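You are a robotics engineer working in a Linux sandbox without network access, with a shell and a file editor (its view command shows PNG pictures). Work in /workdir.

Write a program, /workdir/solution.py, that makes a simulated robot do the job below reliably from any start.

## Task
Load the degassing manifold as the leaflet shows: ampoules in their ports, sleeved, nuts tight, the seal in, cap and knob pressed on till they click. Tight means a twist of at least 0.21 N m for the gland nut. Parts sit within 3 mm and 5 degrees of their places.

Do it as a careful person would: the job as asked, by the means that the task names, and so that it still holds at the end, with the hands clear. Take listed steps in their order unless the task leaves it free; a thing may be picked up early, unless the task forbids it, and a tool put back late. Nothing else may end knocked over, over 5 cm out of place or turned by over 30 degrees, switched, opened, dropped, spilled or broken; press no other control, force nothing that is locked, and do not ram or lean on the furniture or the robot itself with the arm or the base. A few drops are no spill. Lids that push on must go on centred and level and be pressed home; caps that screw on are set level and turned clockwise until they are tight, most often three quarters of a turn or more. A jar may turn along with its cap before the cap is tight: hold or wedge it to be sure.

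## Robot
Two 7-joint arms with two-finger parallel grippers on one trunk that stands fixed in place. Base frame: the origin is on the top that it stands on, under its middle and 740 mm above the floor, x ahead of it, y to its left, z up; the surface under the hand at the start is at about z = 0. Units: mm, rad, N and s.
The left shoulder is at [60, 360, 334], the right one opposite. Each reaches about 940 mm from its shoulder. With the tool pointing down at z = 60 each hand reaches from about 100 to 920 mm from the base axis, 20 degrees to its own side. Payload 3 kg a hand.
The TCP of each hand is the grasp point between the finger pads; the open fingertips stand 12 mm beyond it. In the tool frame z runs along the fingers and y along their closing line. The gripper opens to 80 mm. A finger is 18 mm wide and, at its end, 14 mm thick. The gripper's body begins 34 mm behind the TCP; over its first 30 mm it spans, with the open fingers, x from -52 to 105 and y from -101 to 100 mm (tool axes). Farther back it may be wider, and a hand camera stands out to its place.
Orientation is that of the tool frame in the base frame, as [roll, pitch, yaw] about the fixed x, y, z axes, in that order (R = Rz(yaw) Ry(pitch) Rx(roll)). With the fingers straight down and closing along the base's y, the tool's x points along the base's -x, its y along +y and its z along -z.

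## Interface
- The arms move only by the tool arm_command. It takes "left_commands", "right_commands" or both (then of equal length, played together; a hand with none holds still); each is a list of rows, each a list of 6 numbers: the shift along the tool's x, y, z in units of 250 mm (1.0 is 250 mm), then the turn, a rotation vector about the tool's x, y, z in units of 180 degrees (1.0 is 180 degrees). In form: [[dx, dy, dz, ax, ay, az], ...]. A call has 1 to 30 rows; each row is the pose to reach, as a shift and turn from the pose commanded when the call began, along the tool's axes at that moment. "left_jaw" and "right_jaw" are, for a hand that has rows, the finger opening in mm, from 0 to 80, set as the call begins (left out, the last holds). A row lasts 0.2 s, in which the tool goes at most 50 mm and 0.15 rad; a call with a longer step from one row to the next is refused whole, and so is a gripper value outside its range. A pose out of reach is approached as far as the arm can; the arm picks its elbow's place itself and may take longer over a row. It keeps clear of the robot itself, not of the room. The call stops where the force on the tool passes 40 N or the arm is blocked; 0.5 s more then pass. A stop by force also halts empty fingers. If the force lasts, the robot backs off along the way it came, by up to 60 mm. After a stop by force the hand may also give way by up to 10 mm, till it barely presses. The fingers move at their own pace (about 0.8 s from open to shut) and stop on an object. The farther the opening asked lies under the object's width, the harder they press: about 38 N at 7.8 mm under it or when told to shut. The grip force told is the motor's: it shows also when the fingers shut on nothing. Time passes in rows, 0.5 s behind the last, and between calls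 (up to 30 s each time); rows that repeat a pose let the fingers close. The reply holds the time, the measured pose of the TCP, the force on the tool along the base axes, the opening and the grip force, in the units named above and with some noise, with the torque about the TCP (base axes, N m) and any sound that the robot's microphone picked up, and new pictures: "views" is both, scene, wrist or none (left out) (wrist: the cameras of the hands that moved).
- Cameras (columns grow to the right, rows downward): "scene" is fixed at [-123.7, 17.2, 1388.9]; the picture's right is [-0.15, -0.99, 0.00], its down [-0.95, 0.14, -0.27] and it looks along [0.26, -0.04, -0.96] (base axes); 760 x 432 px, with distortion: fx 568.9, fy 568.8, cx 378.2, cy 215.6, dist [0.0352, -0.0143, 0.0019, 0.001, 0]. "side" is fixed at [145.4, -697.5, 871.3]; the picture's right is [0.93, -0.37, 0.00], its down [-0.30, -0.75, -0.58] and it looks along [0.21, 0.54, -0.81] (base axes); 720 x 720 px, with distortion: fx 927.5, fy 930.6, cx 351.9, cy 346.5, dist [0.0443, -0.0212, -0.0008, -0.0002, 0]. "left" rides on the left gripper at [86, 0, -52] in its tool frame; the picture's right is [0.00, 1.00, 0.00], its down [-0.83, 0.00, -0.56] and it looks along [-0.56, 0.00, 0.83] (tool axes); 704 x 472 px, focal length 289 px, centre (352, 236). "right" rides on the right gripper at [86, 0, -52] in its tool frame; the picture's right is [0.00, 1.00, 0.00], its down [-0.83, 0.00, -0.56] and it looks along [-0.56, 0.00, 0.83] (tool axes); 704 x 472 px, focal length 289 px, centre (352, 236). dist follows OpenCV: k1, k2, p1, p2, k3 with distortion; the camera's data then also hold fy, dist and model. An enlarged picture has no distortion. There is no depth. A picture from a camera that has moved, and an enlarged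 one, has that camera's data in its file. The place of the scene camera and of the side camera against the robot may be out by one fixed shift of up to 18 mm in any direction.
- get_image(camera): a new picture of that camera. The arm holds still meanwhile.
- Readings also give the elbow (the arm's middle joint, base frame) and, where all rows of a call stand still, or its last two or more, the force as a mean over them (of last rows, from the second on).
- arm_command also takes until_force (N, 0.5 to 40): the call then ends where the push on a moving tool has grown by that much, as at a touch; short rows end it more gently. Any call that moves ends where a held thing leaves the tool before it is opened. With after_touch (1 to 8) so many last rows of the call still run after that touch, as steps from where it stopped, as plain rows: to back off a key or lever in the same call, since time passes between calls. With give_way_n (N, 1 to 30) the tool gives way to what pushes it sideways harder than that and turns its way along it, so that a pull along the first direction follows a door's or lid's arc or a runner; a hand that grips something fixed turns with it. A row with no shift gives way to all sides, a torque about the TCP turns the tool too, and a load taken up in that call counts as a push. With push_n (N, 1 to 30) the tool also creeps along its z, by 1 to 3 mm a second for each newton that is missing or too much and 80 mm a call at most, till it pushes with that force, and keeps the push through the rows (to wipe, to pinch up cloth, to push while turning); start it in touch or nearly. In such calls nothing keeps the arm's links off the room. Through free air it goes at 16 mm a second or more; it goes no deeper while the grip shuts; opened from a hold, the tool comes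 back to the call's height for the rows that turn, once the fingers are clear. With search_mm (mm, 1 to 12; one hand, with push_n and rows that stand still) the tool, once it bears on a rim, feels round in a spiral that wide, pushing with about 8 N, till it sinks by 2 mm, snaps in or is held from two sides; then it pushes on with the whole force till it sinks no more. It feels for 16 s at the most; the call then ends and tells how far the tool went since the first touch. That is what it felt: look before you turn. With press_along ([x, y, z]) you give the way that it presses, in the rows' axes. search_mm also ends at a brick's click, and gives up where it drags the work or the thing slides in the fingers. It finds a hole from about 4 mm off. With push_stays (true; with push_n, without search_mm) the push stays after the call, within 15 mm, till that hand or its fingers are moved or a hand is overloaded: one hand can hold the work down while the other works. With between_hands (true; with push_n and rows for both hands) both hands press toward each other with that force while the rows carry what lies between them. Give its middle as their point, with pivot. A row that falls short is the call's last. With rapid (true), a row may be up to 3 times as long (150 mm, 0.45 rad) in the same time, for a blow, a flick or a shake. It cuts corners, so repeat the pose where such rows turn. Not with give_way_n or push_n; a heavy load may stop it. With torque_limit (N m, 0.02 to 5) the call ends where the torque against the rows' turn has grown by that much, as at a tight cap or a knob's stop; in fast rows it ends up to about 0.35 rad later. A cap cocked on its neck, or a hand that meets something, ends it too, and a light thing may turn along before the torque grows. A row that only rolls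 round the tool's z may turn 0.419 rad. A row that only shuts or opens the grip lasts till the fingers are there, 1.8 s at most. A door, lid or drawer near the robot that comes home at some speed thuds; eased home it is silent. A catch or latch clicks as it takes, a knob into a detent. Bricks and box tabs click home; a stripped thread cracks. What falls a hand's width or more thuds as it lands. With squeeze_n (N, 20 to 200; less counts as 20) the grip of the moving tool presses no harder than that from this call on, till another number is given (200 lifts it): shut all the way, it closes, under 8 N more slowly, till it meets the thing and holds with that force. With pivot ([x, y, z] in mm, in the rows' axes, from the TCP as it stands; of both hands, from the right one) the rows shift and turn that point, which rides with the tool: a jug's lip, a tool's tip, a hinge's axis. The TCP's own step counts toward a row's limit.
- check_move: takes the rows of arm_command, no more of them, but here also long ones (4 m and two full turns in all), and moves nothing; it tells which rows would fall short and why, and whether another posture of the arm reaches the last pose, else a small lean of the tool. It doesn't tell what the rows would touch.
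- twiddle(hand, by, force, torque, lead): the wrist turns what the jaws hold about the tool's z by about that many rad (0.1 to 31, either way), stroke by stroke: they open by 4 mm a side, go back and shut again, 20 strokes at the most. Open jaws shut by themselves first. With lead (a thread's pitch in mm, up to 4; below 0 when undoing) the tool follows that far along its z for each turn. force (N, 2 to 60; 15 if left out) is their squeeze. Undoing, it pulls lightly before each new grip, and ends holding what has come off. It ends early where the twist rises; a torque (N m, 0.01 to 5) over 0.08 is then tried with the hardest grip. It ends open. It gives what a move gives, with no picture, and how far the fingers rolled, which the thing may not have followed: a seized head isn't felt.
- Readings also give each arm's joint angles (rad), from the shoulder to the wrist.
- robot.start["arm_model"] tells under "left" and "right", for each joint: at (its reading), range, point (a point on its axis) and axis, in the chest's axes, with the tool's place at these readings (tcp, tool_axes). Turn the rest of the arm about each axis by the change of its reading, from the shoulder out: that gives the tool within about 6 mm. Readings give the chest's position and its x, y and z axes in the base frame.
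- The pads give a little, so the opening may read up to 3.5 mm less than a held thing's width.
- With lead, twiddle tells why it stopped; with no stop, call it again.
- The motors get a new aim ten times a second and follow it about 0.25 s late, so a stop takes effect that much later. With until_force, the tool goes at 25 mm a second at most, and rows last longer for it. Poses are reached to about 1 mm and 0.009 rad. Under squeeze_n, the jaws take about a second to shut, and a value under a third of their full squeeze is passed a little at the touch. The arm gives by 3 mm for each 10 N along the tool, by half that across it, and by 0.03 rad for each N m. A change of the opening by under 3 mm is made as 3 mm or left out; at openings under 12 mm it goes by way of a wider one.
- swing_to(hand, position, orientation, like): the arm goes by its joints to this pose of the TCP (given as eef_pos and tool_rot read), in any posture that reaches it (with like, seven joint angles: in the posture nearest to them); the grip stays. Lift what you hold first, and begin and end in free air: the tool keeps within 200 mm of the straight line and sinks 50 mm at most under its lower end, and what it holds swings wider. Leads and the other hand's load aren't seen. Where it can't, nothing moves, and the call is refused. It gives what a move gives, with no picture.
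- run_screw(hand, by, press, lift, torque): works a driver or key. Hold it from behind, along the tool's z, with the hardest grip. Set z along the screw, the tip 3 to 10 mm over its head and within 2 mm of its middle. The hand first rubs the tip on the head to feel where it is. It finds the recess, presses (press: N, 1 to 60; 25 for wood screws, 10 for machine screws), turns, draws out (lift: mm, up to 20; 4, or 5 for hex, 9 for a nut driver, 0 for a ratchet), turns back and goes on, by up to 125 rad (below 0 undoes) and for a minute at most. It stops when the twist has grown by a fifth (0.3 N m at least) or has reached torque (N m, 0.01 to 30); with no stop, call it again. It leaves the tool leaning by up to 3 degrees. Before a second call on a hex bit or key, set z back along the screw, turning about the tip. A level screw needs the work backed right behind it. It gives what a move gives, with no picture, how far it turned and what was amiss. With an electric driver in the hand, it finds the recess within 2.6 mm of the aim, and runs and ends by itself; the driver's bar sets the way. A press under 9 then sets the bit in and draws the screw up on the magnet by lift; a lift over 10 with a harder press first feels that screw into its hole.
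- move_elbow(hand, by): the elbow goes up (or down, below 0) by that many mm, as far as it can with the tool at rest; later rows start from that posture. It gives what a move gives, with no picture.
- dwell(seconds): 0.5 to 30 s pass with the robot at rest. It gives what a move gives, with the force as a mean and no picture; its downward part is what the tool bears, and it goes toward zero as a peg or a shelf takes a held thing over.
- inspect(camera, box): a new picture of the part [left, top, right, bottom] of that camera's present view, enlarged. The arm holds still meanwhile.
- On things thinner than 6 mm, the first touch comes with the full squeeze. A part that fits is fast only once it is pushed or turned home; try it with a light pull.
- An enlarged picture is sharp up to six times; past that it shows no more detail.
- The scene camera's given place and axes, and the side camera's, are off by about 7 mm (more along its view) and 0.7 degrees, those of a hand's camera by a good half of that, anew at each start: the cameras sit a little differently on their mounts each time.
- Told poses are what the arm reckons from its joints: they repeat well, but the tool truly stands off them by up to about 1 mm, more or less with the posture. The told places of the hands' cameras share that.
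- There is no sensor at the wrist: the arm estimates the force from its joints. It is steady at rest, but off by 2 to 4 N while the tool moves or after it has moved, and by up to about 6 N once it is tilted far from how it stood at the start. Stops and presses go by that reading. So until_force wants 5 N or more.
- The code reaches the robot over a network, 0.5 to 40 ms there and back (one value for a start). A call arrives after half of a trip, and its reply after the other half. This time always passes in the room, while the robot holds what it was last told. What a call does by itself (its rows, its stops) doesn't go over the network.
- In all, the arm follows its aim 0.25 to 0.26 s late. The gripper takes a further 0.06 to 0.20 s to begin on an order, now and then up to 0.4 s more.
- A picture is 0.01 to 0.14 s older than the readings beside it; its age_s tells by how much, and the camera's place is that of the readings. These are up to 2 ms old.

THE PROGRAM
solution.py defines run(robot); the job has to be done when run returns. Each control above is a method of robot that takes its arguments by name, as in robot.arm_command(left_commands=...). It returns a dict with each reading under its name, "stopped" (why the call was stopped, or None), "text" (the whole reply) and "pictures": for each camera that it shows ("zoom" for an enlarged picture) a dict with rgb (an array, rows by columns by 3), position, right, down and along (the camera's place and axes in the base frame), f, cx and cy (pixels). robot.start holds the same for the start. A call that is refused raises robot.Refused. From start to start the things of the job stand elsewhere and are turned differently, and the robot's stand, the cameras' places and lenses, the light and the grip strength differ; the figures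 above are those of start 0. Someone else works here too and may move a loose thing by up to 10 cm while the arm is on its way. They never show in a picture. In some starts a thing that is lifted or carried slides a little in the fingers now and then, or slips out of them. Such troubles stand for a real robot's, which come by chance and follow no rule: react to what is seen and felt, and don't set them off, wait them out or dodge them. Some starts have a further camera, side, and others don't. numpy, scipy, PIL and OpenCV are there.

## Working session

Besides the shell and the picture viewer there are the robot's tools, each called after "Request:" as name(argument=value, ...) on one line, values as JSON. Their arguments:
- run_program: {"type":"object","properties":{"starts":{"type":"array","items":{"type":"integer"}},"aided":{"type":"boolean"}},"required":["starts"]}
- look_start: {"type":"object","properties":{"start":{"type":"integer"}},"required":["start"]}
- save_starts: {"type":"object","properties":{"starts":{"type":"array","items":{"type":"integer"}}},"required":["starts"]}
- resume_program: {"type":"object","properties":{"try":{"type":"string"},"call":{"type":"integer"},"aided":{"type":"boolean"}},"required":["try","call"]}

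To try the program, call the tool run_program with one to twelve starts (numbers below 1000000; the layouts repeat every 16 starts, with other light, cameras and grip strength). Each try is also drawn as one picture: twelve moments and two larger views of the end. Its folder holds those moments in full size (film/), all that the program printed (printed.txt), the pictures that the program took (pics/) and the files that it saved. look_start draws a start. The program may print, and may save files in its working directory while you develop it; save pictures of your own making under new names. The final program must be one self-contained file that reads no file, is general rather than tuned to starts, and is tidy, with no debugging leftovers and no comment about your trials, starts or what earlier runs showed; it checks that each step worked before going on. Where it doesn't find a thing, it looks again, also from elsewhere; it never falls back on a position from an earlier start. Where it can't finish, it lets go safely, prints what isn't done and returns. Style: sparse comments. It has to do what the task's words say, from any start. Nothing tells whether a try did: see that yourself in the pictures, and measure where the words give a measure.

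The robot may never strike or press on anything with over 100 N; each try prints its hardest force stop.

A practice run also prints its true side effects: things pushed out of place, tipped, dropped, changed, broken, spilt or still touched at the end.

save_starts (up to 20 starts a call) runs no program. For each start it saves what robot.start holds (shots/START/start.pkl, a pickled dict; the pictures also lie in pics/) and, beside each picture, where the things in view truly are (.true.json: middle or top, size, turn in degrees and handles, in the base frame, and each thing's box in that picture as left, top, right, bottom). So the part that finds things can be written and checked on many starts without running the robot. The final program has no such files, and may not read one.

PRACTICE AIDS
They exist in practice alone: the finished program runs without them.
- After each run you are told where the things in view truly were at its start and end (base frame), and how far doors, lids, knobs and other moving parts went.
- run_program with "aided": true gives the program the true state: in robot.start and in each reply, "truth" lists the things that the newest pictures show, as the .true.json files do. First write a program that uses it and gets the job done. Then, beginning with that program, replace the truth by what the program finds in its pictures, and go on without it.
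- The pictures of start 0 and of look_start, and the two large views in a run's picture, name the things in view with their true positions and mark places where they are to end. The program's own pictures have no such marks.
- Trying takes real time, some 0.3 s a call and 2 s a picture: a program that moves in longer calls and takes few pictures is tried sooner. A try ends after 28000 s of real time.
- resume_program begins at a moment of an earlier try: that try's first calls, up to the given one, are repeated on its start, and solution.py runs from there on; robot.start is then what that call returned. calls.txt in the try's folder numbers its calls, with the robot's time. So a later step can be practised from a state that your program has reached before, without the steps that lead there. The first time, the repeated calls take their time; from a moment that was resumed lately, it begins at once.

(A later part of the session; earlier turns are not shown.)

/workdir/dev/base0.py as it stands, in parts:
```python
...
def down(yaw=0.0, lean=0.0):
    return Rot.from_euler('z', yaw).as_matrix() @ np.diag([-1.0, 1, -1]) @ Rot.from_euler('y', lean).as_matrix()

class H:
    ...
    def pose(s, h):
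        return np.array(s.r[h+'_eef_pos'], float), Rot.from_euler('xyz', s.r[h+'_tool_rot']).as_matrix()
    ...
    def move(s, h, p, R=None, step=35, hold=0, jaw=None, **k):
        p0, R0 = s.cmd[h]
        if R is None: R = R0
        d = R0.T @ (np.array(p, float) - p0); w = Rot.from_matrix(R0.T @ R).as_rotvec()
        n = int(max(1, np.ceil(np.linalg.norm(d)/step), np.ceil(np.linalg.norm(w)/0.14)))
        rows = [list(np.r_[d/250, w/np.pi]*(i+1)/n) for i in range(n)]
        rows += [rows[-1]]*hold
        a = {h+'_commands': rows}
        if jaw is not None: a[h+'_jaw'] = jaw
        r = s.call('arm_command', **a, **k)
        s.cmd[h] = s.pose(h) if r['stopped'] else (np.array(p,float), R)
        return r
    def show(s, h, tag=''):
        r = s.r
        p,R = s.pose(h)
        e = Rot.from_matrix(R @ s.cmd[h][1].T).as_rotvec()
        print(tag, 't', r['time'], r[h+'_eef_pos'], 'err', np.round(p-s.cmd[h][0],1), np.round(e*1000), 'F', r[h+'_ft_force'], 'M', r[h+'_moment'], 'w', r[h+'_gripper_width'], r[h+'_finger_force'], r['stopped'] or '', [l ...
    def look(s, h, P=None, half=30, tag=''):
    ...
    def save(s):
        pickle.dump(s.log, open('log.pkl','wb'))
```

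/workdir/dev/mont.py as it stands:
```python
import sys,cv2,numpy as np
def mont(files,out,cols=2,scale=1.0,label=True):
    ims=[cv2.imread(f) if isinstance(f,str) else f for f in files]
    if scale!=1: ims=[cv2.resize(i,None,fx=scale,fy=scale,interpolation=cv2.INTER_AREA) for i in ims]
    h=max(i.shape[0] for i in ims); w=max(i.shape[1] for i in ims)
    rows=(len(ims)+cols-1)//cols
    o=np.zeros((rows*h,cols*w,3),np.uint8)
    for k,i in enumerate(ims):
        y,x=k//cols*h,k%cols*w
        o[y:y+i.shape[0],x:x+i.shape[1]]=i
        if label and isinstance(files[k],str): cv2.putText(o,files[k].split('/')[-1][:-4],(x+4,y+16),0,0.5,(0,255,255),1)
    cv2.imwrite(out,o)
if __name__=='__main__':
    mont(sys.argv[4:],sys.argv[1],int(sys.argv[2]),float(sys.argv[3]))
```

Request:
run_program(starts=[4])

```text
start 4: the program ran to its end; ended at 6 s after 15 calls; force stops 0; side effects: none; picture: runs/006_start4/film.png
truly, at the start (base frame, mm): green banded ampoule middle [456.0, -21.0, 32.0], turned -90.0 degrees; seal sleeve middle [205.0, -4.0, 6.0], turned -144.0 degrees; red banded ampoule middle [456.0, 63.0, 32.0], turned -90.0 degrees; seal sleeve middle [449.0, 374.0, 6.0], turned -94.0 degrees; yellow banded ampoule middle [456.0, -63.0, 32.0], turned -90.0 degrees; seal sleeve middle [370.0, 381.0, 6.0], turned -37.0 degrees; blue banded ampoule middle [456.0, 21.0, 32.0], turned -90.0 degrees; seal sleeve middle [256.0, 311.0, 6.0], turned 21.0 degrees; port seal middle [289.0, 387.0, 6.0], turned 9.0 degrees; gland nut middle [421.0, -278.0, 12.0], turned 176.0 degrees; gland nut middle [496.0, -90.0, 12.0], turned 94.0 degrees; gland nut middle [284.0, -298.0, 12.0], turned -179.0 degrees; gland nut middle [303.0, -429.0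, 12.0], turned -165.0 degrees; port cap middle [150.0, 85.0, 10.0], turned 163.0 degrees; vent knob middle [213.0, -303.0, 9.0], turned 145.0 degrees; manifold leaflet middle [630.0, 0.0, 133.0], turned -90.0 degrees
truly, at the end (base frame, mm): green banded ampoule middle [456.0, -21.0, 32.0], turned -90.0 degrees; seal sleeve middle [205.0, -4.0, 6.0], turned -144.0 degrees; red banded ampoule middle [456.0, 63.0, 32.0], turned -90.0 degrees; seal sleeve middle [449.0, 374.0, 6.0], turned -94.0 degrees; yellow banded ampoule middle [456.0, -63.0, 32.0], turned -90.0 degrees; seal sleeve middle [370.0, 381.0, 6.0], turned -37.0 degrees; blue banded ampoule middle [456.0, 21.0, 32.0], turned -90.0 degrees; seal sleeve middle [256.0, 311.0, 6.0], turned 21.0 degrees; port seal middle [289.0, 387.0, 6.0], turned 9.0 degrees; gland nut middle [421.0, -278.0, 12.0], turned 176.0 degrees; gland nut middle [496.0, -90.0, 12.0], turned 94.0 degrees; gland nut middle [284.0, -298.0, 12.0], turned -179.0 degrees; gland nut middle [303.0, -429.0, 12.0], turned -165.0 degrees; port cap middle [150.0, 85.0, 10.0], turned 163.0 degrees; vent knob middle [213.0, -303.0, 9.0], turned 145.0 degrees; ring binder middle [591.0, 600.0, 159.0], turned -90.0 degrees
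 the last pose from here)", 'left hand would fall short': "row 1, 2 (row 1: the arm would meet the robot's body; short by 178.0 mm and 0.0 rad; no clear posture reaches the last pose from here)"}
left [[170, 377, 100], [170, 377, 15]] 1.35 {'stopped': None, 'text': "left hand would fall short: row 1, 2 (row 1: the arm would meet the robot's body; short by 175.0 mm and 1.71 rad; no clear posture reaches the last pose from here)", 'left hand would fall short': "row 1, 2 (row 1: the arm would meet the robot's body; short by 175.0 mm and 1.71 rad; no clear posture reaches the last pose from here)"}
left [[170, 377, 100], [170, 377, 15]] 0.82 {'stopped': None, 'text': "left hand would fall short: row 1, 2 (row 1: the arm would meet the robot's body; short by 176.0 mm and 0.838 rad; no clear posture reaches the last pose from here)", 'left hand would fall short': "row 1, 2 (row 1: the arm would meet the robot's body; short by 176.0 mm and 0.838 rad; no clear posture reaches the last pose from here)"}
left [[170, 377, 100], [170, 377, 15]] 0.81 {'stopped': None, 'text': "left hand would fall short: row 1, 2 (row 1: the arm would meet the robot's body; short by 176.0 mm and 0.838 rad; no clear posture reaches the last pose from here)", 'left hand would fall short': "row 1, 2 (row 1: the arm would meet the robot's body; short by 176.0 mm and 0.838 rad; no clear posture reaches the last pose from here)"}
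left [[170, 377, 100], [170, 377, 15]] 0.89 {'stopped': None, 'text': "left hand would fall short: row 1, 2 (row 1: the arm would meet the robot's body; short by 99.0 mm and 0.157 rad; no clear posture reaches the last pose from here; it does with the tool turned by [0.0, 0.524, 0.0] rad about the base axes)", 'left hand would fall short': "row 1, 2 (row 1: the arm would meet the robot's body; short by 99.0 mm and 0.157 rad; no clear posture reaches the last pose from here; it does with the tool turned by [0.0, 0.524, 0.0] rad about the base axes)"}
left [[170, 377, 100], [170, 377, 15]] 0.59 {'stopped': None, 'text': "left hand would fall short: row 1, 2 (row 1: the arm would meet the robot's body; short by 213.0 mm and 0.332 rad; no clear posture reaches the last pose from here)", 'left hand would fall short': "row 1, 2 (row 1: the arm would meet the robot's body; short by 213.0 mm and 0.332 rad; no clear posture reaches the last pose from here)"}
[[-0.87758256  0.         -0.47942554]
 [ 0.          1.          0.        ]
 [ 0.47942554  0.         -0.87758256]]
```

```bash
cd /workdir; cat $(ls -d runs/* | tail -1)/printed.txt
```

```text
left [[380, 380, 100], [380, 380, 15]] 0.79 {'stopped': None, 'text': 'every row is in reach', 'every row is in reach': ''}
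left [[340, 380, 100], [340, 380, 15]] 0.41 {'stopped': None, 'text': 'every row is in reach', 'every row is in reach': ''}
left [[300, 380, 100], [300, 380, 15]] 0.45 {'stopped': None, 'text': 'left hand would fall short: row 1, 2 (row 1: joint 4 at its end (1 is at the shoulder); short by 32.0 mm and 0.0 rad; another posture of the arm reaches the last pose)', 'left hand would fall short': 'row 1, 2 (row 1: joint 4 at its end (1 is at the shoulder); short by 32.0 mm and 0.0 rad; another posture of the arm reaches the last pose)'}
left [[260, 380, 100], [260, 380, 15]] 0.61 {'stopped': None, 'text': 'left hand would fall short: row 1, 2 (row 1: joint 4 at its end (1 is at the shoulder); short by 83.0 mm and 0.0 rad; no clear posture reaches the last pose from here; it does with the tool turned by [-0.192, 0.192, 0.0] rad about the base axes)', 'left hand would fall short': 'row 1, 2 (row 1: joint 4 at its end (1 is at the shoulder); short by 83.0 mm and 0.0 rad; no clear posture reaches the last pose from here; it does with the tool turned by [-0.192, 0.192, 0.0] rad about the base axes)'}
left [[200, 380, 100], [200, 380, 15]] 0.72 {'stopped': None, 'text': "left hand would fall short: row 1, 2 (row 1: the arm would meet the robot's body; short by 149.0 mm and 0.0 rad; no clear posture reaches the last pose from here)", 'left hand would fall short': "row 1, 2 (row 1: the arm would meet the robot's body; short by 149.0 mm and 0.0 rad; no clear posture reaches the last pose from here)"}
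left [[170, 380, 100], [170, 380, 15]] 0.53 {'stopped': None, 'text': "left hand would fall short: row 1, 2 (row 1: the arm would meet the robot's body; short by 178.0 mm and 0.0 rad; no clear posture reaches the last pose from here)", 'left hand would fall short': "row 1, 2 (row 1: the arm would meet the robot's body; short by 178.0 mm and 0.0 rad; no clear posture reaches the last pose from here)"}
left [[170, 377, 100], [170, 377, 15]] 1.35 {'stopped': None, 'text': "left hand would fall short: row 1, 2 (row 1: the arm would meet the robot's body; short by 175.0 mm and 1.71 rad; no clear posture reaches the last pose from here)", 'left hand would fall short': "row 1, 2 (row 1: the arm would meet the robot's body; short by 175.0 mm and 1.71 rad; no clear posture reaches the last pose from here)"}
left [[170, 377, 100], [170, 377, 15]] 0.82 {'stopped': None, 'text': "left hand would fall short: row 1, 2 (row 1: the arm would meet the robot's body; short by 176.0 mm and 0.838 rad; no clear posture reaches the last pose from here)", 'left hand would fall short': "row 1, 2 (row 1: the arm would meet the robot's body; short by 176.0 mm and 0.838 rad; no clear posture reaches the last pose from here)"}
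left [[170, 377, 100], [170, 377, 15]] 0.81 {'stopped': None, 'text': "left hand would fall short: row 1, 2 (row 1: the arm would meet the robot's body; short by 176.0 mm and 0.838 rad; no clear posture reaches the last pose from here)", 'left hand would fall short': "row 1, 2 (row 1: the arm would meet the robot's body; short by 176.0 mm and 0.838 rad; no clear posture reaches the last pose from here)"}
left [[170, 377, 100], [170, 377, 15]] 0.89 {'stopped': None, 'text': "left hand would fall short: row 1, 2 (row 1: the arm would meet the robot's body; short by 99.0 mm and 0.157 rad; no clear posture reaches the last pose from here; it does with the tool turned by [0.0, 0.524, 0.0] rad about the base axes)", 'left hand would fall short': "row 1, 2 (row 1: the arm would meet the robot's body; short by 99.0 mm and 0.157 rad; no clear posture reaches the last pose from here; it does with the tool turned by [0.0, 0.524, 0.0] rad about the base axes)"}
left [[170, 377, 100], [170, 377, 15]] 0.59 {'stopped': None, 'text': "left hand would fall short: row 1, 2 (row 1: the arm would meet the robot's body; short by 213.0 mm and 0.332 rad; no clear posture reaches the last pose from here)", 'left hand would fall short': "row 1, 2 (row 1: the arm would meet the robot's body; short by 213.0 mm and 0.332 rad; no clear posture reaches the last pose from here)"}
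[[-0.87758256  0.         -0.47942554]
 [ 0.          1.          0.        ]
 [ 0.47942554  0.         -0.87758256]]
```

```bash
cd /workdir; cat > dev/vis0.py <<'E'
import numpy as np, cv2, pickle
from scipy.spatial.transform import Rotation as Rot
from scipy.optimize import least_squares
from scipy.ndimage import map_coordinates
class Cam:
    def __init__(s,pic,d=np.zeros(6)):
        s.pic=pic; s.rgb=pic['rgb']; s.f=pic['f']; s.c=np.array([pic['cx'],pic['cy']])-0.5
        A=np.array([pic['right'],pic['down'],pic['along']],float); u,_,vt=np.linalg.svd(A); A=u@vt
        s.p=np.array(pic['position'],float)+A.T@d[:3]; s.A=Rot.from_rotvec(d[3:]).as_matrix().T@A
    def proj(s,P):
        q=(np.asarray(P,float)-s.p)@s.A.T
        return s.f*q[...,:2]/q[...,2:]+s.c
    def ray(s,uv):
        uv=np.asarray(uv,float); q=np.concatenate([(uv-s.c)/s.f,np.ones(uv.shape[:-1]+(1,))],-1)
        return q@s.A
    def hit(s,uv,z):
        r=s.ray(uv); return s.p+r*((z-s.p[2])/r[...,2:])
def circ(x,y,z,r,n=48):
    a=np.arange(n)*2*np.pi/n
    return np.c_[x+r*np.cos(a),y+r*np.sin(a),np.full(n,z)], np.c_[-np.sin(a),np.cos(a),np.zeros(n)]
def line(a,b,n=30):
    a=np.array(a,float);b=np.array(b,float);t=(np.arange(n)+.5)[:,None]/n
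    return a+(b-a)*t, np.tile((b-a)/np.linalg.norm(b-a),(n,1))
def draw(cam,P,img=None,col=(255,0,255)):
    if img is None: img=np.ascontiguousarray(cam.rgb[:,:,::-1])
    ok=(P-cam.p)@cam.A[2]>10
    for u in cam.proj(P[ok]):
        if abs(u).max()<5000: cv2.circle(img,(int(round(u[0]*16)),int(round(u[1]*16))),14,col,-1,cv2.LINE_AA,4)
    return img
E
cat > tmp/g1.py <<'E'
import sys; sys.path.insert(0,'/workdir/dev')
from vis0 import *; from mont import mont
L=pickle.load(open('/workdir/runs/005_start4/log.pkl','rb'))
mont([L[i]['pic']['rgb'][:,:,::-1] for i in (0,7,1,5)],'/workdir/tmp/a.png',2,1)
E
python3 tmp/g1.py
```

```text
(no output)
```

View /workdir/tmp/a.png

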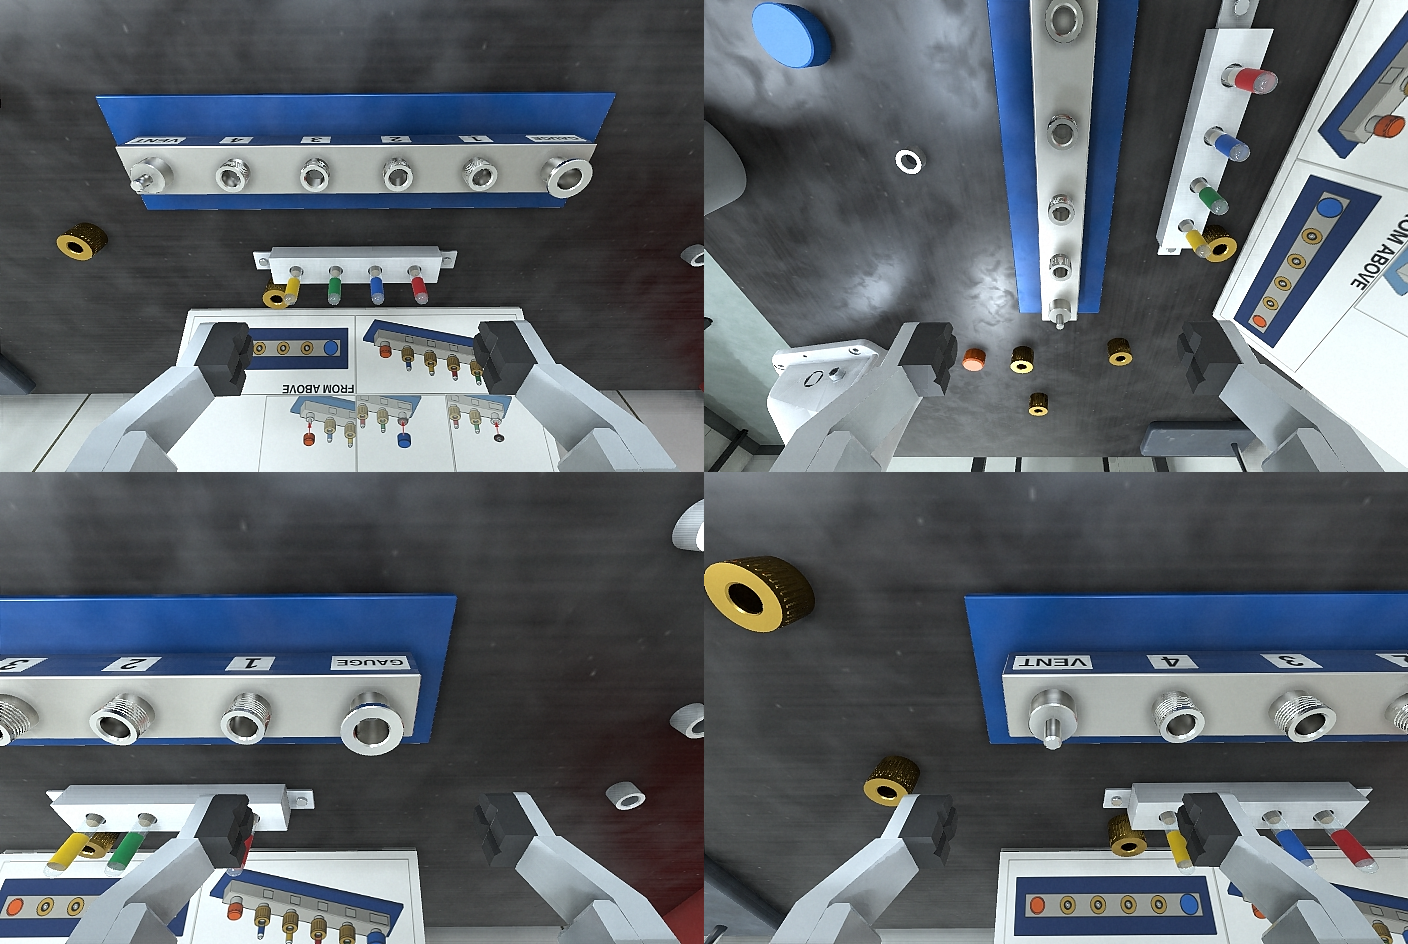

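```bash
cd /workdir; cat > tmp/g2.py <<'E'
import sys; sys.path.insert(0,'/workdir/dev')
from vis0 import *; from mont import mont
np.set_printoptions(precision=2,suppress=True,linewidth=200)
L=pickle.load(open('/workdir/runs/005_start4/log.pkl','rb'))
obs={'pl_nr':{0:(97,97),5:(261,123)},'pl_nl':{0:(615,94),1:(457,124)},'pl_fr':{0:(146,209),7:(397,312),5:(286,271)},'pl_fl':{0:(565,206),1:(429,270)},
'bl_nr':{0:(116,146),7:(338,320),5:(300,202)},'bl_nl':{0:(597,144),1:(421,201)},'bl_fr':{0:(130,194),7:(373,320),5:(310,265)},
'p1':{0:(481,176),7:(360,21),1:(244,252)},'p2':{0:(398,177),7:(358,132),1:(115,253)},'p3':{0:(314,177),7:(357,211),5:(606,253)},'p4':{0:(232,177),7:(356,269),5:(477,254)},'g':{0:(570,178),1:(372,259)},'v':{0:(140,186),7:(356,325),5:(348,270)}}
ks=list(obs)
def res(x):
    r=[]
    for i,k in enumerate(ks):
        for v,uv in obs[k].items(): r+=list(Cam(L[v]['pic'],x[:6]).proj(x[6+3*i:9+3*i])-uv)
    return np.r_[r,x[:3]/3,x[3:6]/0.007]
s=least_squares(res,np.r_[np.zeros(6),np.tile([336,0,30],len(ks))])
print(s.x[:3],s.x[3:6]*1000,np.abs(s.fun).max())
for i,k in enumerate(ks): print(k,s.x[6+3*i:9+3*i])
E
python3 tmp/g2.py
```

```text
[-5.07  0.93  0.63] [-4.37  5.97  4.65] 3.828448891986966
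pl_nr [ 287.94 -201.4     3.72]
pl_nl [286.63 198.69   8.66]
pl_fr [ 387.96 -201.32    6.26]
pl_fl [382.37 198.31  11.7 ]
bl_nr [ 317.11 -179.47   35.66]
bl_nl [315.76 178.55  37.13]
bl_fr [ 353.29 -177.96   41.16]
p1 [335.92  91.97  50.18]
p2 [335.79  30.82  51.09]
p3 [336.47 -31.08  51.16]
p4 [337.16 -92.97  50.17]
g [334.84 154.12  57.38]
v [ 338.12 -155.82   61.25]
```

```bash
cd /workdir; cat >> dev/vis0.py <<'E'
def edges(cam,P,T,reach,img=None,sig=1.0):
    if img is None: img=cv2.GaussianBlur(cam.rgb.astype(np.float32),(0,0),sig)
    u=cam.proj(P); t=cam.proj(P+T*0.05)-u; t/=np.linalg.norm(t,axis=1)[:,None]; n=np.c_[t[:,1],-t[:,0]]
    depth=(P-cam.p)@cam.A[2]
    rp=np.maximum(reach*cam.f/np.maximum(depth,1),1.5)
    o=np.linspace(-1,1,31)[None,:]*rp[:,None]
    def samp(o):
        q=u[:,None]+n[:,None]*o[...,None]
        return sum(cv2.remap(img,(q[...,0]+k*t[:,:1]).astype(np.float32),(q[...,1]+k*t[:,1:]).astype(np.float32),cv2.INTER_LINEAR) for k in(-1,0,1))/3
    g=np.linalg.norm(samp(o+0.7)-samp(o-0.7),axis=2)
    k=g.argmax(1); i=np.arange(len(P)); h,w=img.shape[:2]
    ok=(k>0)&(k<30)&(depth>20)&(u[:,0]>rp+3)&(u[:,0]<w-4-rp)&(u[:,1]>rp+3)&(u[:,1]<h-4-rp)
    k=np.clip(k,1,29); a,b,c=g[i,k-1],g[i,k],g[i,k+1]
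    off=o[i,k]+0.5*(a-c)/np.minimum(a-2*b+c,-1e-6)*rp/15
    return u+n*off[:,None],n,np.where(ok,b,0),depth
E
cat > tmp/g3.py <<'E'
import sys; sys.path.insert(0,'/workdir/dev')
from vis0 import *; from mont import mont
np.set_printoptions(precision=2,suppress=True,linewidth=200)
L=pickle.load(open('/workdir/runs/005_start4/log.pkl','rb'))
G=dict(plx=50,ply=200,plz=8,bx=18,by=179,bz=36,pitch=62,pz=51,pr=10,br=6.6,bd=1,gy=155,gz=57,gr=15,gbr=8,gbd=1,vy=-155,vz=48,vr=12,sz=64,sr=3.2)
ks=list(G)
def model(g,c):
    X=336;o=[]
    near=c.p[0]<X-g['plx']
    for s in(-1,1):
        o.append(line([X+s*g['plx'],-g['ply'],g['plz']],[X+s*g['plx'],g['ply'],g['plz']],60))
        o.append(line([X-g['plx'],s*g['ply'],g['plz']],[X+g['plx'],s*g['ply'],g['plz']],20))
        o.append(line([X+s*g['bx'],-g['by'],g['bz']],[X+s*g['bx'],g['by'],g['bz']],60))
        o.append(line([X-g['bx'],s*g['by'],g['bz']],[X+g['bx'],s*g['by'],g['bz']],10))
    for k in(-1.5,-.5,.5,1.5):
        o.append(circ(X,k*g['pitch'],g['pz'],g['pr'])); o.append(circ(X,k*g['pitch'],g['pz']-g['bd'],g['br']))
    o+=[circ(X,g['gy'],g['gz'],g['gr']),circ(X,g['gy'],g['gz']-g['gbd'],g['gbr']),circ(X,g['vy'],g['vz'],g['vr']),circ(X,g['vy'],g['sz'],g['sr'],24)]
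    return np.vstack([a for a,b in o]),np.vstack([b for a,b in o])
V=list(range(21))
grp={v:tuple(L[v]['pose'][0]) for v in V}; gs=sorted(set(grp.values())); 
x=np.r_[-5,0.9,0.6,-.004,.006,.004,[G[k] for k in ks],np.zeros(6*len(gs))]
def cam(x,v):
    c=Cam(L[v]['pic'],x[:6]); e=x[6+len(ks)+6*gs.index(grp[v]):][:6]; c.p=c.p+e[:3]; c.A=c.A@Rot.from_rotvec(e[3:]).as_matrix().T; return c
imgs={v:cv2.GaussianBlur(L[v]['pic']['rgb'].astype(np.float32),(0,0),1.0) for v in V}
for it,reach in enumerate((2.5,2,1.5,1,0.7,0.5,0.4)):
    g=dict(zip(ks,x[6:])); E={}
    for v in V:
        c=cam(x,v); P,T=model(g,c); q,n,w,d=edges(c,P,T,reach,imgs[v]); m=w>8; E[v]=(q[m],n[m],m,d[m]/c.f,np.minimum(w[m]/30,1))
    def res(x):
        g=dict(zip(ks,x[6:])); r=[]; P,_=model(g,cam(x,0))
        for v in V:
            c=cam(x,v); q,n,m,sc,w=E[v]; r.append(((c.proj(P[m])-q)*n).sum(1)*sc*w/0.15)
        e=x[6+len(ks):].reshape(-1,6)
        return np.r_[np.concatenate(r),(e/[.4,.4,.4,.002,.002,.002]).ravel(),x[:3]/3,x[3:6]/.007]
    s=least_squares(res,x,loss='cauchy',f_scale=max(1,reach*2),max_nfev=6,x_scale='jac'); x=s.x
print(x[:3],x[3:6]*1000); print({k:round(v,2) for k,v in zip(ks,x[6:].tolist())})
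print(x[6+len(ks):].reshape(-1,6)*[1,1,1,1000,1000,1000])
g=dict(zip(ks,x[6:]))
mont([draw(cam(x,v),model(g,cam(x,v))[0]) for v in (2,4,6,11)],'/workdir/tmp/a.png',2,1)
pickle.dump((x,ks,gs),open('/workdir/tmp/g3.pkl','wb'))
E
time python3 tmp/g3.py
```

```text
[-3.48  0.42  0.27] [-4.38  1.03  6.48]
{'plx': 49.79, 'ply': 199.9, 'plz': 7.79, 'bx': 19.82, 'by': 179.93, 'bz': 35.68, 'pitch': 62.01, 'pz': 52.5, 'pr': 10.28, 'br': 6.53, 'bd': 1.14, 'gy': 155.07, 'gz': 55.95, 'gr': 15.0, 'gbr': 8.2, 'gbd': 0.45, 'vy': -155.11, 'vz': 49.83, 'vr': 11.98, 'sz': 63.48, 'sr': 3.93}
[[ 0.05 -0.15  0.01  1.49  0.31  0.29]
 [ 0.34  0.94  0.15  0.47  5.9   0.79]
 [ 0.17 -0.02 -0.41  0.25 -0.33 -0.05]
 [ 0.4   0.02 -0.45  2.99  0.25 -0.49]
 [ 0.65 -0.   -0.23  3.64  0.67 -0.43]
 [ 0.13  0.05  0.1  -0.23  0.7   0.09]
 [ 0.82  0.3   0.41  1.8   6.69  0.99]
 [ 0.26 -0.01 -0.18  0.34  0.17 -0.08]
 [ 0.36  0.69  0.02  0.63  5.38  0.46]
 [ 1.45  0.66  0.42  0.36  3.95 -0.59]
 [ 0.3   0.9   0.25 -0.08  4.5  -0.32]
 [ 0.58 -0.03 -0.14  3.62 -0.21 -0.71]]
real	0m8.980s
user	0m14.576s
sys	0m0.240s
```

View /workdir/tmp/a.png

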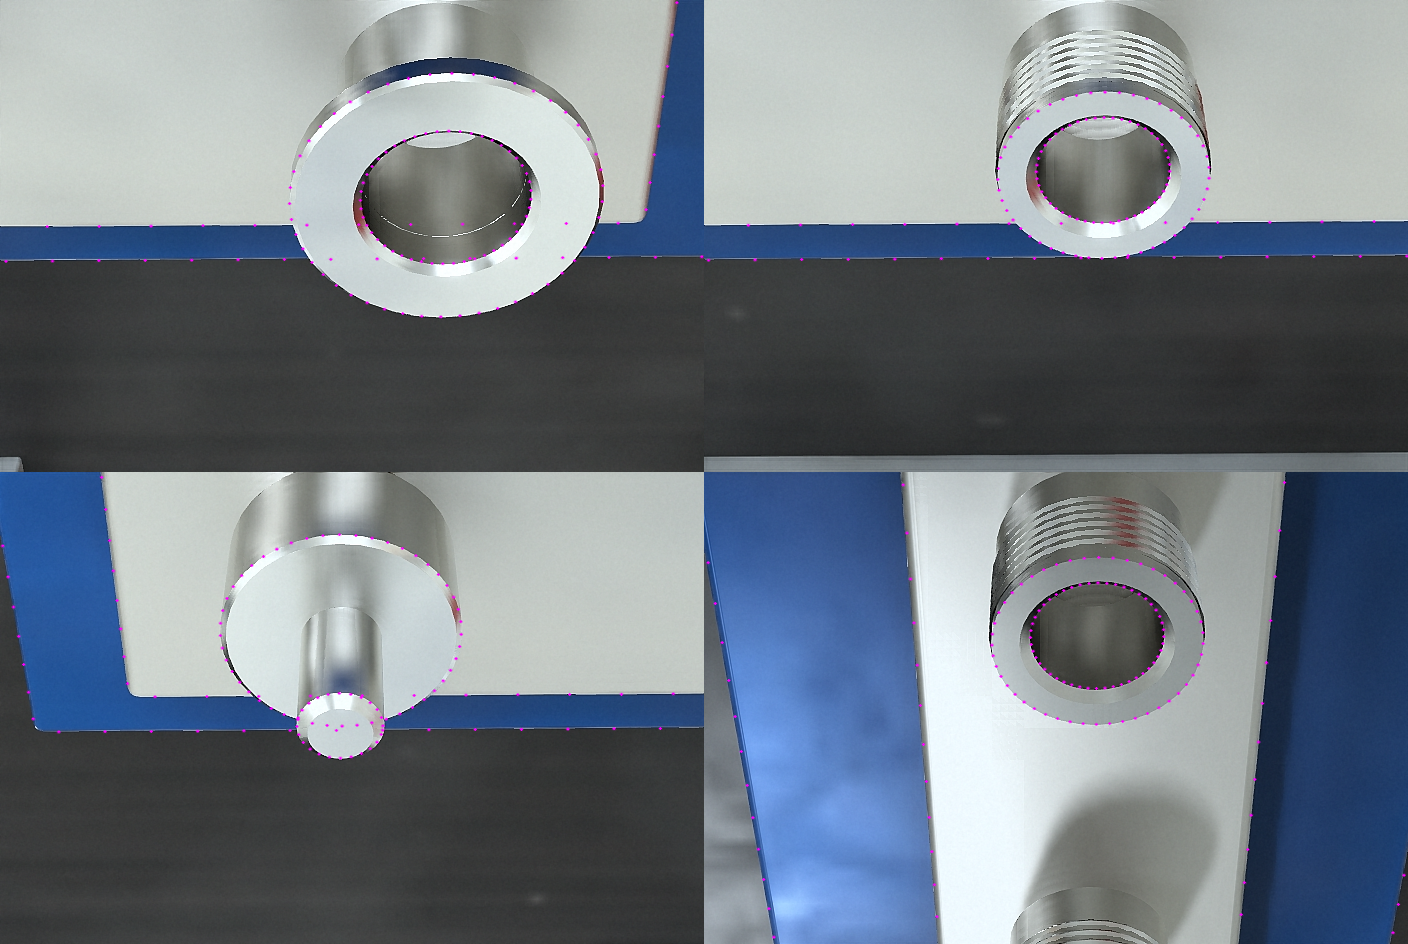

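```bash
cd /workdir; python3 - <<'E'
s=open('dev/base0.py').read()
s=s.replace("        s.cmd[h] = s.pose(h) if r['stopped'] else (np.array(p,float), R)\n","""        short = 'short' in r['text']
        s.cmd[h] = s.pose(h) if r['stopped'] or short or 'push_n' in k or 'give_way_n' in k else (np.array(p,float), R)
        if short: print('SHORT', r['text']); raise RuntimeError
""")
s=s.replace("l.startswith(('left','right','chest','time'))","l.startswith(('left_','right_','left joints','right joints','chest','time'))").replace("r['stopped'] or '', ","")
s+='''
    def truth(s, name=''):
        r = s.robot.get_image(camera='scene')
        t = r.get('truth')
        t = t['things'] if isinstance(t, dict) and 'things' in t else t
        return t
'''
open('dev/base0.py','w').write(s)
E
cat dev/base0.py > solution.py; cat >> solution.py <<'E'
def run(robot):
    b = H(robot)
    for h in ('left','right'):
        p,R = b.pose(h)
        b.move(h, [p[0],p[1],360], down())
    b.move('right',[400,-450,360],down())
    b.move('left',[400,100,360],down())
    h='left'
    def at(p,yaw=0,lean=0,tag='',**k):
        b.move(h,p,down(yaw,lean),**k); b.show(h,tag+str(p))
    for i,(ya,yp) in enumerate([(-21,93),(63,31),(-63,-31),(21,-93)]):
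        at([456,ya,130],jaw=30,hold=2)
        at([456,ya,50],step=20,hold=2)
        if i==0: b.look(h,tag='amp_open'); b.look(h,[456,ya,50],30,tag='amp_open')
        at([456,ya,50],jaw=0,squeeze_n=20,hold=6,tag='grip')
        if i==0: b.look(h,[456,ya,50],30,tag='amp_grip')
        at([456,ya,130],step=15,hold=1)
        at([336,yp,130],hold=2)
        at([336,yp,108],hold=2)
        if i==0: b.look(h,tag='amp_over'); b.look(h,[336,yp,80],40,tag='amp_over')
        off=[0,1,1.8,0][i]
        if i<3:
            for z in (102,100,98,95,90,88,86):
                at([336+off,yp,z],step=5,hold=2,tag='ins')
                if abs(b.r['left_ft_force'][2])>10: break
        else:
            at([336,yp,80],step=4,until_force=8,tag='ins')
        p=b.cmd[h][0]
        at(p,jaw=26,hold=4,tag='open')
        at([336,yp,140],step=20,hold=1)
        b.look(h,[336,yp,75],40,tag='amp_in')
    print(b.truth())
    b.save()
E
```

```text
(no output)
```

Request:
run_program(starts=[4], aided=true)

```text
start 4: the program ran to its end; ended at 91 s after 68 calls; force stops 0; side effects: none; picture: runs/007_start4/film.png
truly, at the start (base frame, mm): green banded ampoule middle [456.0, -21.0, 32.0], turned -90.0 degrees; seal sleeve middle [205.0, -4.0, 6.0], turned -144.0 degrees; red banded ampoule middle [456.0, 63.0, 32.0], turned -90.0 degrees; seal sleeve middle [449.0, 374.0, 6.0], turned -94.0 degrees; yellow banded ampoule middle [456.0, -63.0, 32.0], turned -90.0 degrees; seal sleeve middle [370.0, 381.0, 6.0], turned -37.0 degrees; blue banded ampoule middle [456.0, 21.0, 32.0], turned -90.0 degrees; seal sleeve middle [256.0, 311.0, 6.0], turned 21.0 degrees; port seal middle [289.0, 387.0, 6.0], turned 9.0 degrees; gland nut middle [421.0,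 -278.0, 12.0], turned 176.0 degrees; gland nut middle [496.0, -90.0, 12.0], turned 94.0 degrees; gland nut middle [284.0, -298.0, 12.0], turned -179.0 degrees; gland nut middle [303.0, -429.0, 12.0], turned -165.0 degrees; port cap middle [150.0, 85.0, 10.0], turned 163.0 degrees; vent knob middle [213.0, -303.0, 9.0], turned 145.0 degrees; manifold leaflet middle [630.0, 0.0, 133.0], turned -90.0 degrees
truly, at the end (base frame, mm): green banded ampoule middle [336.0, 92.0, 70.0], turned -90.0 degrees; seal sleeve middle [205.0, -4.0, 6.0], turned -144.0 degrees; red banded ampoule middle [337.0, 31.0, 70.0], turned -90.0 degrees; seal sleeve middle [449.0, 374.0, 6.0], turned -94.0 degrees; yellow banded ampoule middle [336.0, -31.0, 70.0], turned -90.0 degrees; seal sleeve middle [370.0, 381.0, 6.0], turned -37.0 degrees; blue banded ampoule middle [336.0, -93.0, 70.0], turned -90.0 degrees; seal sleeve middle [256.0, 311.0, 6.0], turned 21.0 degrees; port seal middle [289.0, 387.0, 6.0], turned 9.0 degrees; gland nut middle [421.0, -278.0, 12.0], turned 176.0 degrees; gland nut middle [496.0, -90.0, 12.0], turned 94.0 degrees; gland nut middle [284.0, -298.0, 12.0], turned -179.0 degrees; gland nut middle [303.0, -429.0, 12.0], turned -165.0 degrees; port cap middle [150.0, 85.0, 10.0], turned 163.0 degrees; vent knob middle [213.0, -303.0, 9.0], turned 145.0 degrees; degassing manifold block middle [336.0, 0.0, 33.0], turned -90.0 degrees
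t"]
open[336.2 -93.9  87.7] t 89.9 [336.1, -92.8, 87.8] err [-0.1  1.1  0.1] [ 1.  2. -1.] F [1.1, -0.7, 1.5] M [-0.02, 0.22, -0.13] w 25.6 0.0 
[336, -93, 140] t 91.2 [336.0, -92.1, 140.3] err [0.  0.9 0.3] [ 1.  2. -1.] F [0.7, -1.5, -1.3] M [0.3, 0.26, 0.04] w 25.6 0.0 
[{'name': 'green banded ampoule', 'centre': [336.0, 92.0, 70.0], 'size': [12.0, 12.0, 64.0], 'yaw': -90.0, 'tilt': 0, 'foot_top_z': [38.0, 102.0]}, {'name': 'seal sleeve', 'centre': [205.0, -4.0, 6.0], 'size': [21.0, 20.0, 12.0], 'yaw': -144.0, 'tilt': 0, 'foot_top_z': [0.0, 12.0]}, {'name': 'red banded ampoule', 'centre': [337.0, 31.0, 70.0], 'size': [12.0, 12.0, 64.0], 'yaw': -90.0, 'tilt': 0, 'foot_top_z': [38.0, 102.0]}, {'name': 'seal sleeve', 'centre': [449.0, 374.0, 6.0], 'size': [21.0, 20.0, 12.0], 'yaw': -94.0, 'tilt': 0, 'foot_top_z': [0.0, 12.0]}, {'name': 'yellow banded ampoule', 'centre': [336.0, -31.0, 70.0], 'size': [12.0, 12.0, 64.0], 'yaw': -90.0, 'tilt': 0, 'foot_top_z': [38.0, 102.0]}, {'name': 'seal sleeve', 'centre': [370.0, 381.0, 6.0], 'size': [21.0, 20.0, 12.0], 'yaw': -37.0, 'tilt': 0, 'foot_top_z': [0.0, 12.0]}, {'name': 'blue banded ampoule', 'centre': [336.0, -93.0, 70.0], 'size': [12.0, 12.0, 64.0], 'yaw': -90.0, 'tilt': 0, 'foot_top_z': [38.0, 102.0]}, {'name': 'seal sleeve', 'centre': [256.0, 311.0, 6.0], 'size': [21.0, 20.0, 12.0], 'yaw': 21.0, 'tilt': 0, 'foot_top_z': [0.0, 12.0]}, {'name': 'port seal', 'centre': [289.0, 387.0, 6.0], 'size': [28.0, 27.0, 12.0], 'yaw': 9.0, 'tilt': 0, 'foot_top_z': [0.0, 12.0]}, {'name': 'gland nut', 'centre': [421.0, -278.0, 12.0], 'size': [31.0, 29.0, 23.0], 'yaw': 176.0, 'tilt': 0, 'foot_top_z': [0.0, 23.0]}, {'name': 'gland nut', 'centre': [496.0, -90.0, 12.0], 'size': [31.0, 29.0, 23.0], 'yaw': 94.0, 'tilt': 0, 'foot_top_z': [0.0, 23.0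]}, {'name': 'gland nut', 'centre': [284.0, -298.0, 12.0], 'size': [31.0, 29.0, 23.0], 'yaw': -179.0, 'tilt': 0, 'foot_top_z': [0.0, 23.0]}, {'name': 'gland nut', 'centre': [303.0, -429.0, 12.0], 'size': [31.0, 29.0, 23.0], 'yaw': -165.0, 'tilt': 0, 'foot_top_z': [0.0, 23.0]}, {'name': 'port cap', 'centre': [150.0, 85.0, 10.0], 'size': [36.0, 36.0, 20.0], 'yaw': 163.0, 'tilt': 0, 'foot_top_z': [0.0, 20.0]}, {'name': 'vent knob', 'centre': [213.0, -303.0, 9.0], 'size': [30.0, 30.0, 18.0], 'yaw': 145.0, 'tilt': 0, 'foot_top_z': [0.0, 18.0]}, {'name': 'degassing manifold block', 'centre': [336.0, 0.0, 33.0], 'size': [400.0, 100.0, 66.0], 'yaw': -90.0, 'tilt': 0, 'foot_top_z': [0.0, 66.0]}]
```

```bash
cd /workdir; R=$(ls -d runs/* | tail -1); echo $R; grep -E "^(grip|ins|open)" $R/printed.txt | cut -c1-400; cat > dev/showlog.py <<'E'
import pickle,sys,glob
sys.path.insert(0,'/workdir/dev')
from mont import mont
import cv2,numpy as np
R=sys.argv[1]; L=pickle.load(open(R+'/log.pkl','rb'))
idx=eval(sys.argv[2]) if len(sys.argv)>2 else range(len(L))
ims=[]
for i in idx:
    im=np.ascontiguousarray(L[i]['pic']['rgb'][:,:,::-1]); cv2.putText(im,f"{i} {L[i]['tag']}",(5,22),0,0.7,(0,255,255),2); ims.append(im)
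mont(ims,'/workdir/tmp/a.png',int(sys.argv[3]) if len(sys.argv)>3 else 3,float(sys.argv[4]) if len(sys.argv)>4 else 0.65)
E
python3 dev/showlog.py $R
```

```text
runs/007_start4
grip[456, -21, 50] t 12.3 [456.1, -20.7, 50.2] err [0.1 0.3 0.2] [ 0. -0. -0.] F [-0.9, -0.8, -0.2] M [0.04, 0.14, 0.07] w 11.6 17.9 
ins[336, 93, 102] t 18.6 [336.1, 92.8, 102.2] err [ 0.1 -0.2  0.2] [ 0. -0. -0.] F [1.4, -1.6, -0.1] M [0.09, 0.1, 0.09] w 11.6 18.1 
ins[336, 93, 100] t 19.7 [336.1, 92.9, 100.0] err [ 0.1 -0.1  0. ] [ 0. -0. -0.] F [1.6, -0.7, -1.4] M [0.0, 0.13, 0.1] w 11.6 17.8 
ins[336, 93, 98] t 20.9 [336.0, 92.6, 98.1] err [ 0.  -0.4  0.1] [ 0. -0. -0.] F [1.3, -1.0, -1.5] M [0.07, 0.17, 0.08] w 11.6 17.9 
ins[336, 93, 95] t 22.0 [336.0, 92.8, 95.2] err [ 0.  -0.2  0.2] [ 0. -0. -0.] F [0.9, -0.8, 0.4] M [0.05, 0.12, 0.15] w 11.6 17.6 
ins[336, 93, 90] t 23.1 [336.3, 92.7, 89.8] err [ 0.3 -0.3 -0.2] [ 0. -0. -0.] F [0.6, -0.2, 0.0] M [0.02, 0.04, 0.12] w 11.6 17.5 
ins[336, 93, 88] t 24.2 [336.3, 92.6, 88.1] err [ 0.3 -0.4  0.1] [ 0. -0. -0.] F [1.2, -1.2, 1.0] M [0.06, 0.08, 0.04] w 11.6 17.7 
ins[336, 93, 86] t 25.3 [336.5, 92.4, 88.1] err [ 0.5 -0.6  2.1] [ 0. -0. -0.] F [0.6, -0.6, 5.6] M [0.09, 0.11, 0.04] w 11.6 17.5 
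open[336.  93.  86.] t 27.4 [336.5, 92.4, 88.2] err [ 0.5 -0.6  2.2] [ 0.  2. -0.] F [1.3, -0.2, 1.2] M [-0.03, 0.09, 0.08] w 25.6 0.0 
grip[456, 63, 50] t 35.1 [455.6, 62.8, 49.8] err [-0.4 -0.2 -0.2] [ 0.  2. -0.] F [0.8, -0.5, 0.4] M [-0.04, 0.03, -0.02] w 11.6 17.4 
ins[337, 31, 102] t 41.2 [336.9, 30.5, 101.9] err [-0.1 -0.5 -0.1] [ 0.  2. -0.] F [0.7, -1.1, -0.4] M [0.01, 0.24, 0.28] w 11.6 17.3 
ins[337, 31, 100] t 42.3 [336.5, 30.7, 99.8] err [-0.5 -0.3 -0.2] [ 0.  5. -2.] F [-0.4, 0.2, -0.4] M [-0.13, 0.54, 0.28] w 11.6 17.9 
ins[337, 31, 98] t 43.4 [336.8, 31.0, 97.6] err [-0.2  0.  -0.4] [ 0.  5. -2.] F [-1.1, 0.6, -0.5] M [-0.17, 0.45, 0.32] w 11.6 17.8 
ins[337, 31, 95] t 44.5 [336.7, 31.1, 94.8] err [-0.3  0.1 -0.2] [ 2.  5. -2.] F [-3.2, -1.6, 0.7] M [0.09, 0.21, 0.22] w 11.6 18.0 
ins[337, 31, 90] t 45.7 [336.6, 30.9, 90.2] err [-0.4 -0.1  0.2] [-1.  2. -1.] F [0.2, -0.3, -2.3] M [0.11, 0.22, 0.16] w 11.6 17.5 
ins[337, 31, 88] t 46.8 [336.6, 31.1, 88.0] err [-0.4  0.1  0. ] [-1.  4. -2.] F [-1.6, -2.1, -2.4] M [0.28, 0.31, 0.21] w 11.6 18.0 
ins[337, 31, 86] t 47.9 [336.6, 30.8, 87.9] err [-0.4 -0.2  1.9] [ 2.  2. -2.] F [-0.8, -0.5, 3.4] M [0.34, 0.29, 0.2] w 11.6 17.8 
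open[337.  31.  86.] t 50.6 [336.5, 30.8, 87.9] err [-0.5 -0.2  1.9] [-1.  2. -1.] F [0.6, -1.3, -2.2] M [0.28, 0.2, 0.21] w 25.6 0.2 
grip[456, -63, 50] t 58.5 [456.3, -62.3, 50.0] err [0.3 0.7 0. ] [-1.  2. -1.] F [0.1, -2.0, -1.3] M [0.34, 0.0, -0.13] w 11.6 17.4 
ins[337.8, -31, 102] t 64.6 [337.8, -31.4, 102.1] err [ 0.  -0.4  0.1] [-1.  2. -1.] F [1.3, -2.1, 0.5] M [0.22, 0.09, 0.03] w 11.6 17.8 
ins[337.8, -31, 100] t 65.7 [337.3, -31.0, 99.8] err [-0.5  0.  -0.2] [ 2.  5. -2.] F [-1.5, -1.7, -0.9] M [0.3, 0.19, 0.03] w 11.6 17.5 
ins[337.8, -31, 98] t 66.8 [337.6, -30.9, 97.9] err [-0.2  0.1 -0.1] [-1.  5.  0.] F [-2.3, 0.2, -1.0] M [0.15, 0.12, 0.07] w 11.6 17.4 
ins[337.8, -31, 95] t 67.9 [337.4, -31.0, 94.8] err [-0.4  0.  -0.2] [2. 4. 0.] F [0.2, -0.3, 1.2] M [0.11, 0.13, 0.14] w 11.6 16.8 
ins[337.8, -31, 90] t 69.0 [337.3, -30.8, 90.3] err [-0.5  0.2  0.3] [ 1.  2. -1.] F [0.3, -1.4, 1.0] M [0.13, 0.07, 0.03] w 11.6 17.1 
ins[337.8, -31, 88] t 70.2 [337.3, -30.9, 87.9] err [-0.5  0.1 -0.1] [ 1.  4. -2.] F [-0.1, -1.4, 1.0] M [0.12, 0.35, 0.09] w 11.6 17.9 
ins[337.8, -31, 86] t 71.3 [337.2, -31.3, 87.6] err [-0.6 -0.3  1.6] [ 1.  2. -1.] F [1.4, 0.5, 5.0] M [0.13, 0.33, 0.07] w 11.6 17.2 
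open[337.8 -31.   86. ] t 73.6 [337.2, -31.3, 87.6] err [-0.6 -0.3  1.6] [ 1.  2. -1.] F [2.8, -0.1, 0.8] M [0.06, 0.28, 0.06] w 25.6 0.0 
grip[456, 21, 50] t 81.5 [456.0, 20.6, 49.9] err [ 0.  -0.4 -0.1] [ 1.  2. -1.] F [1.3, -0.4, 0.4] M [-0.05, 0.21, 0.07] w 11.6 17.9 
ins[336, -93, 80] t 88.3 [336.2, -93.9, 87.7] err [0. 0. 0.] [0. 0. 0.] F [1.3, -0.7, 2.8] M [-0.02, 0.31, -0.16] w 11.6 17.7 ["stopped in row 7 (left hand): the force on the tool changed by as much as was asked; the commanded pose now lies on the row's line, as far along as the tool got"]
open[336.2 -93.9  87.7] t 89.9 [336.1, -92.8, 87.8] err [-0.1  1.1  0.1] [ 1.  2. -1.] F [1.1, -0.7, 1.5] M [-0.02, 0.22, -0.13] w 25.6 0.0 
```

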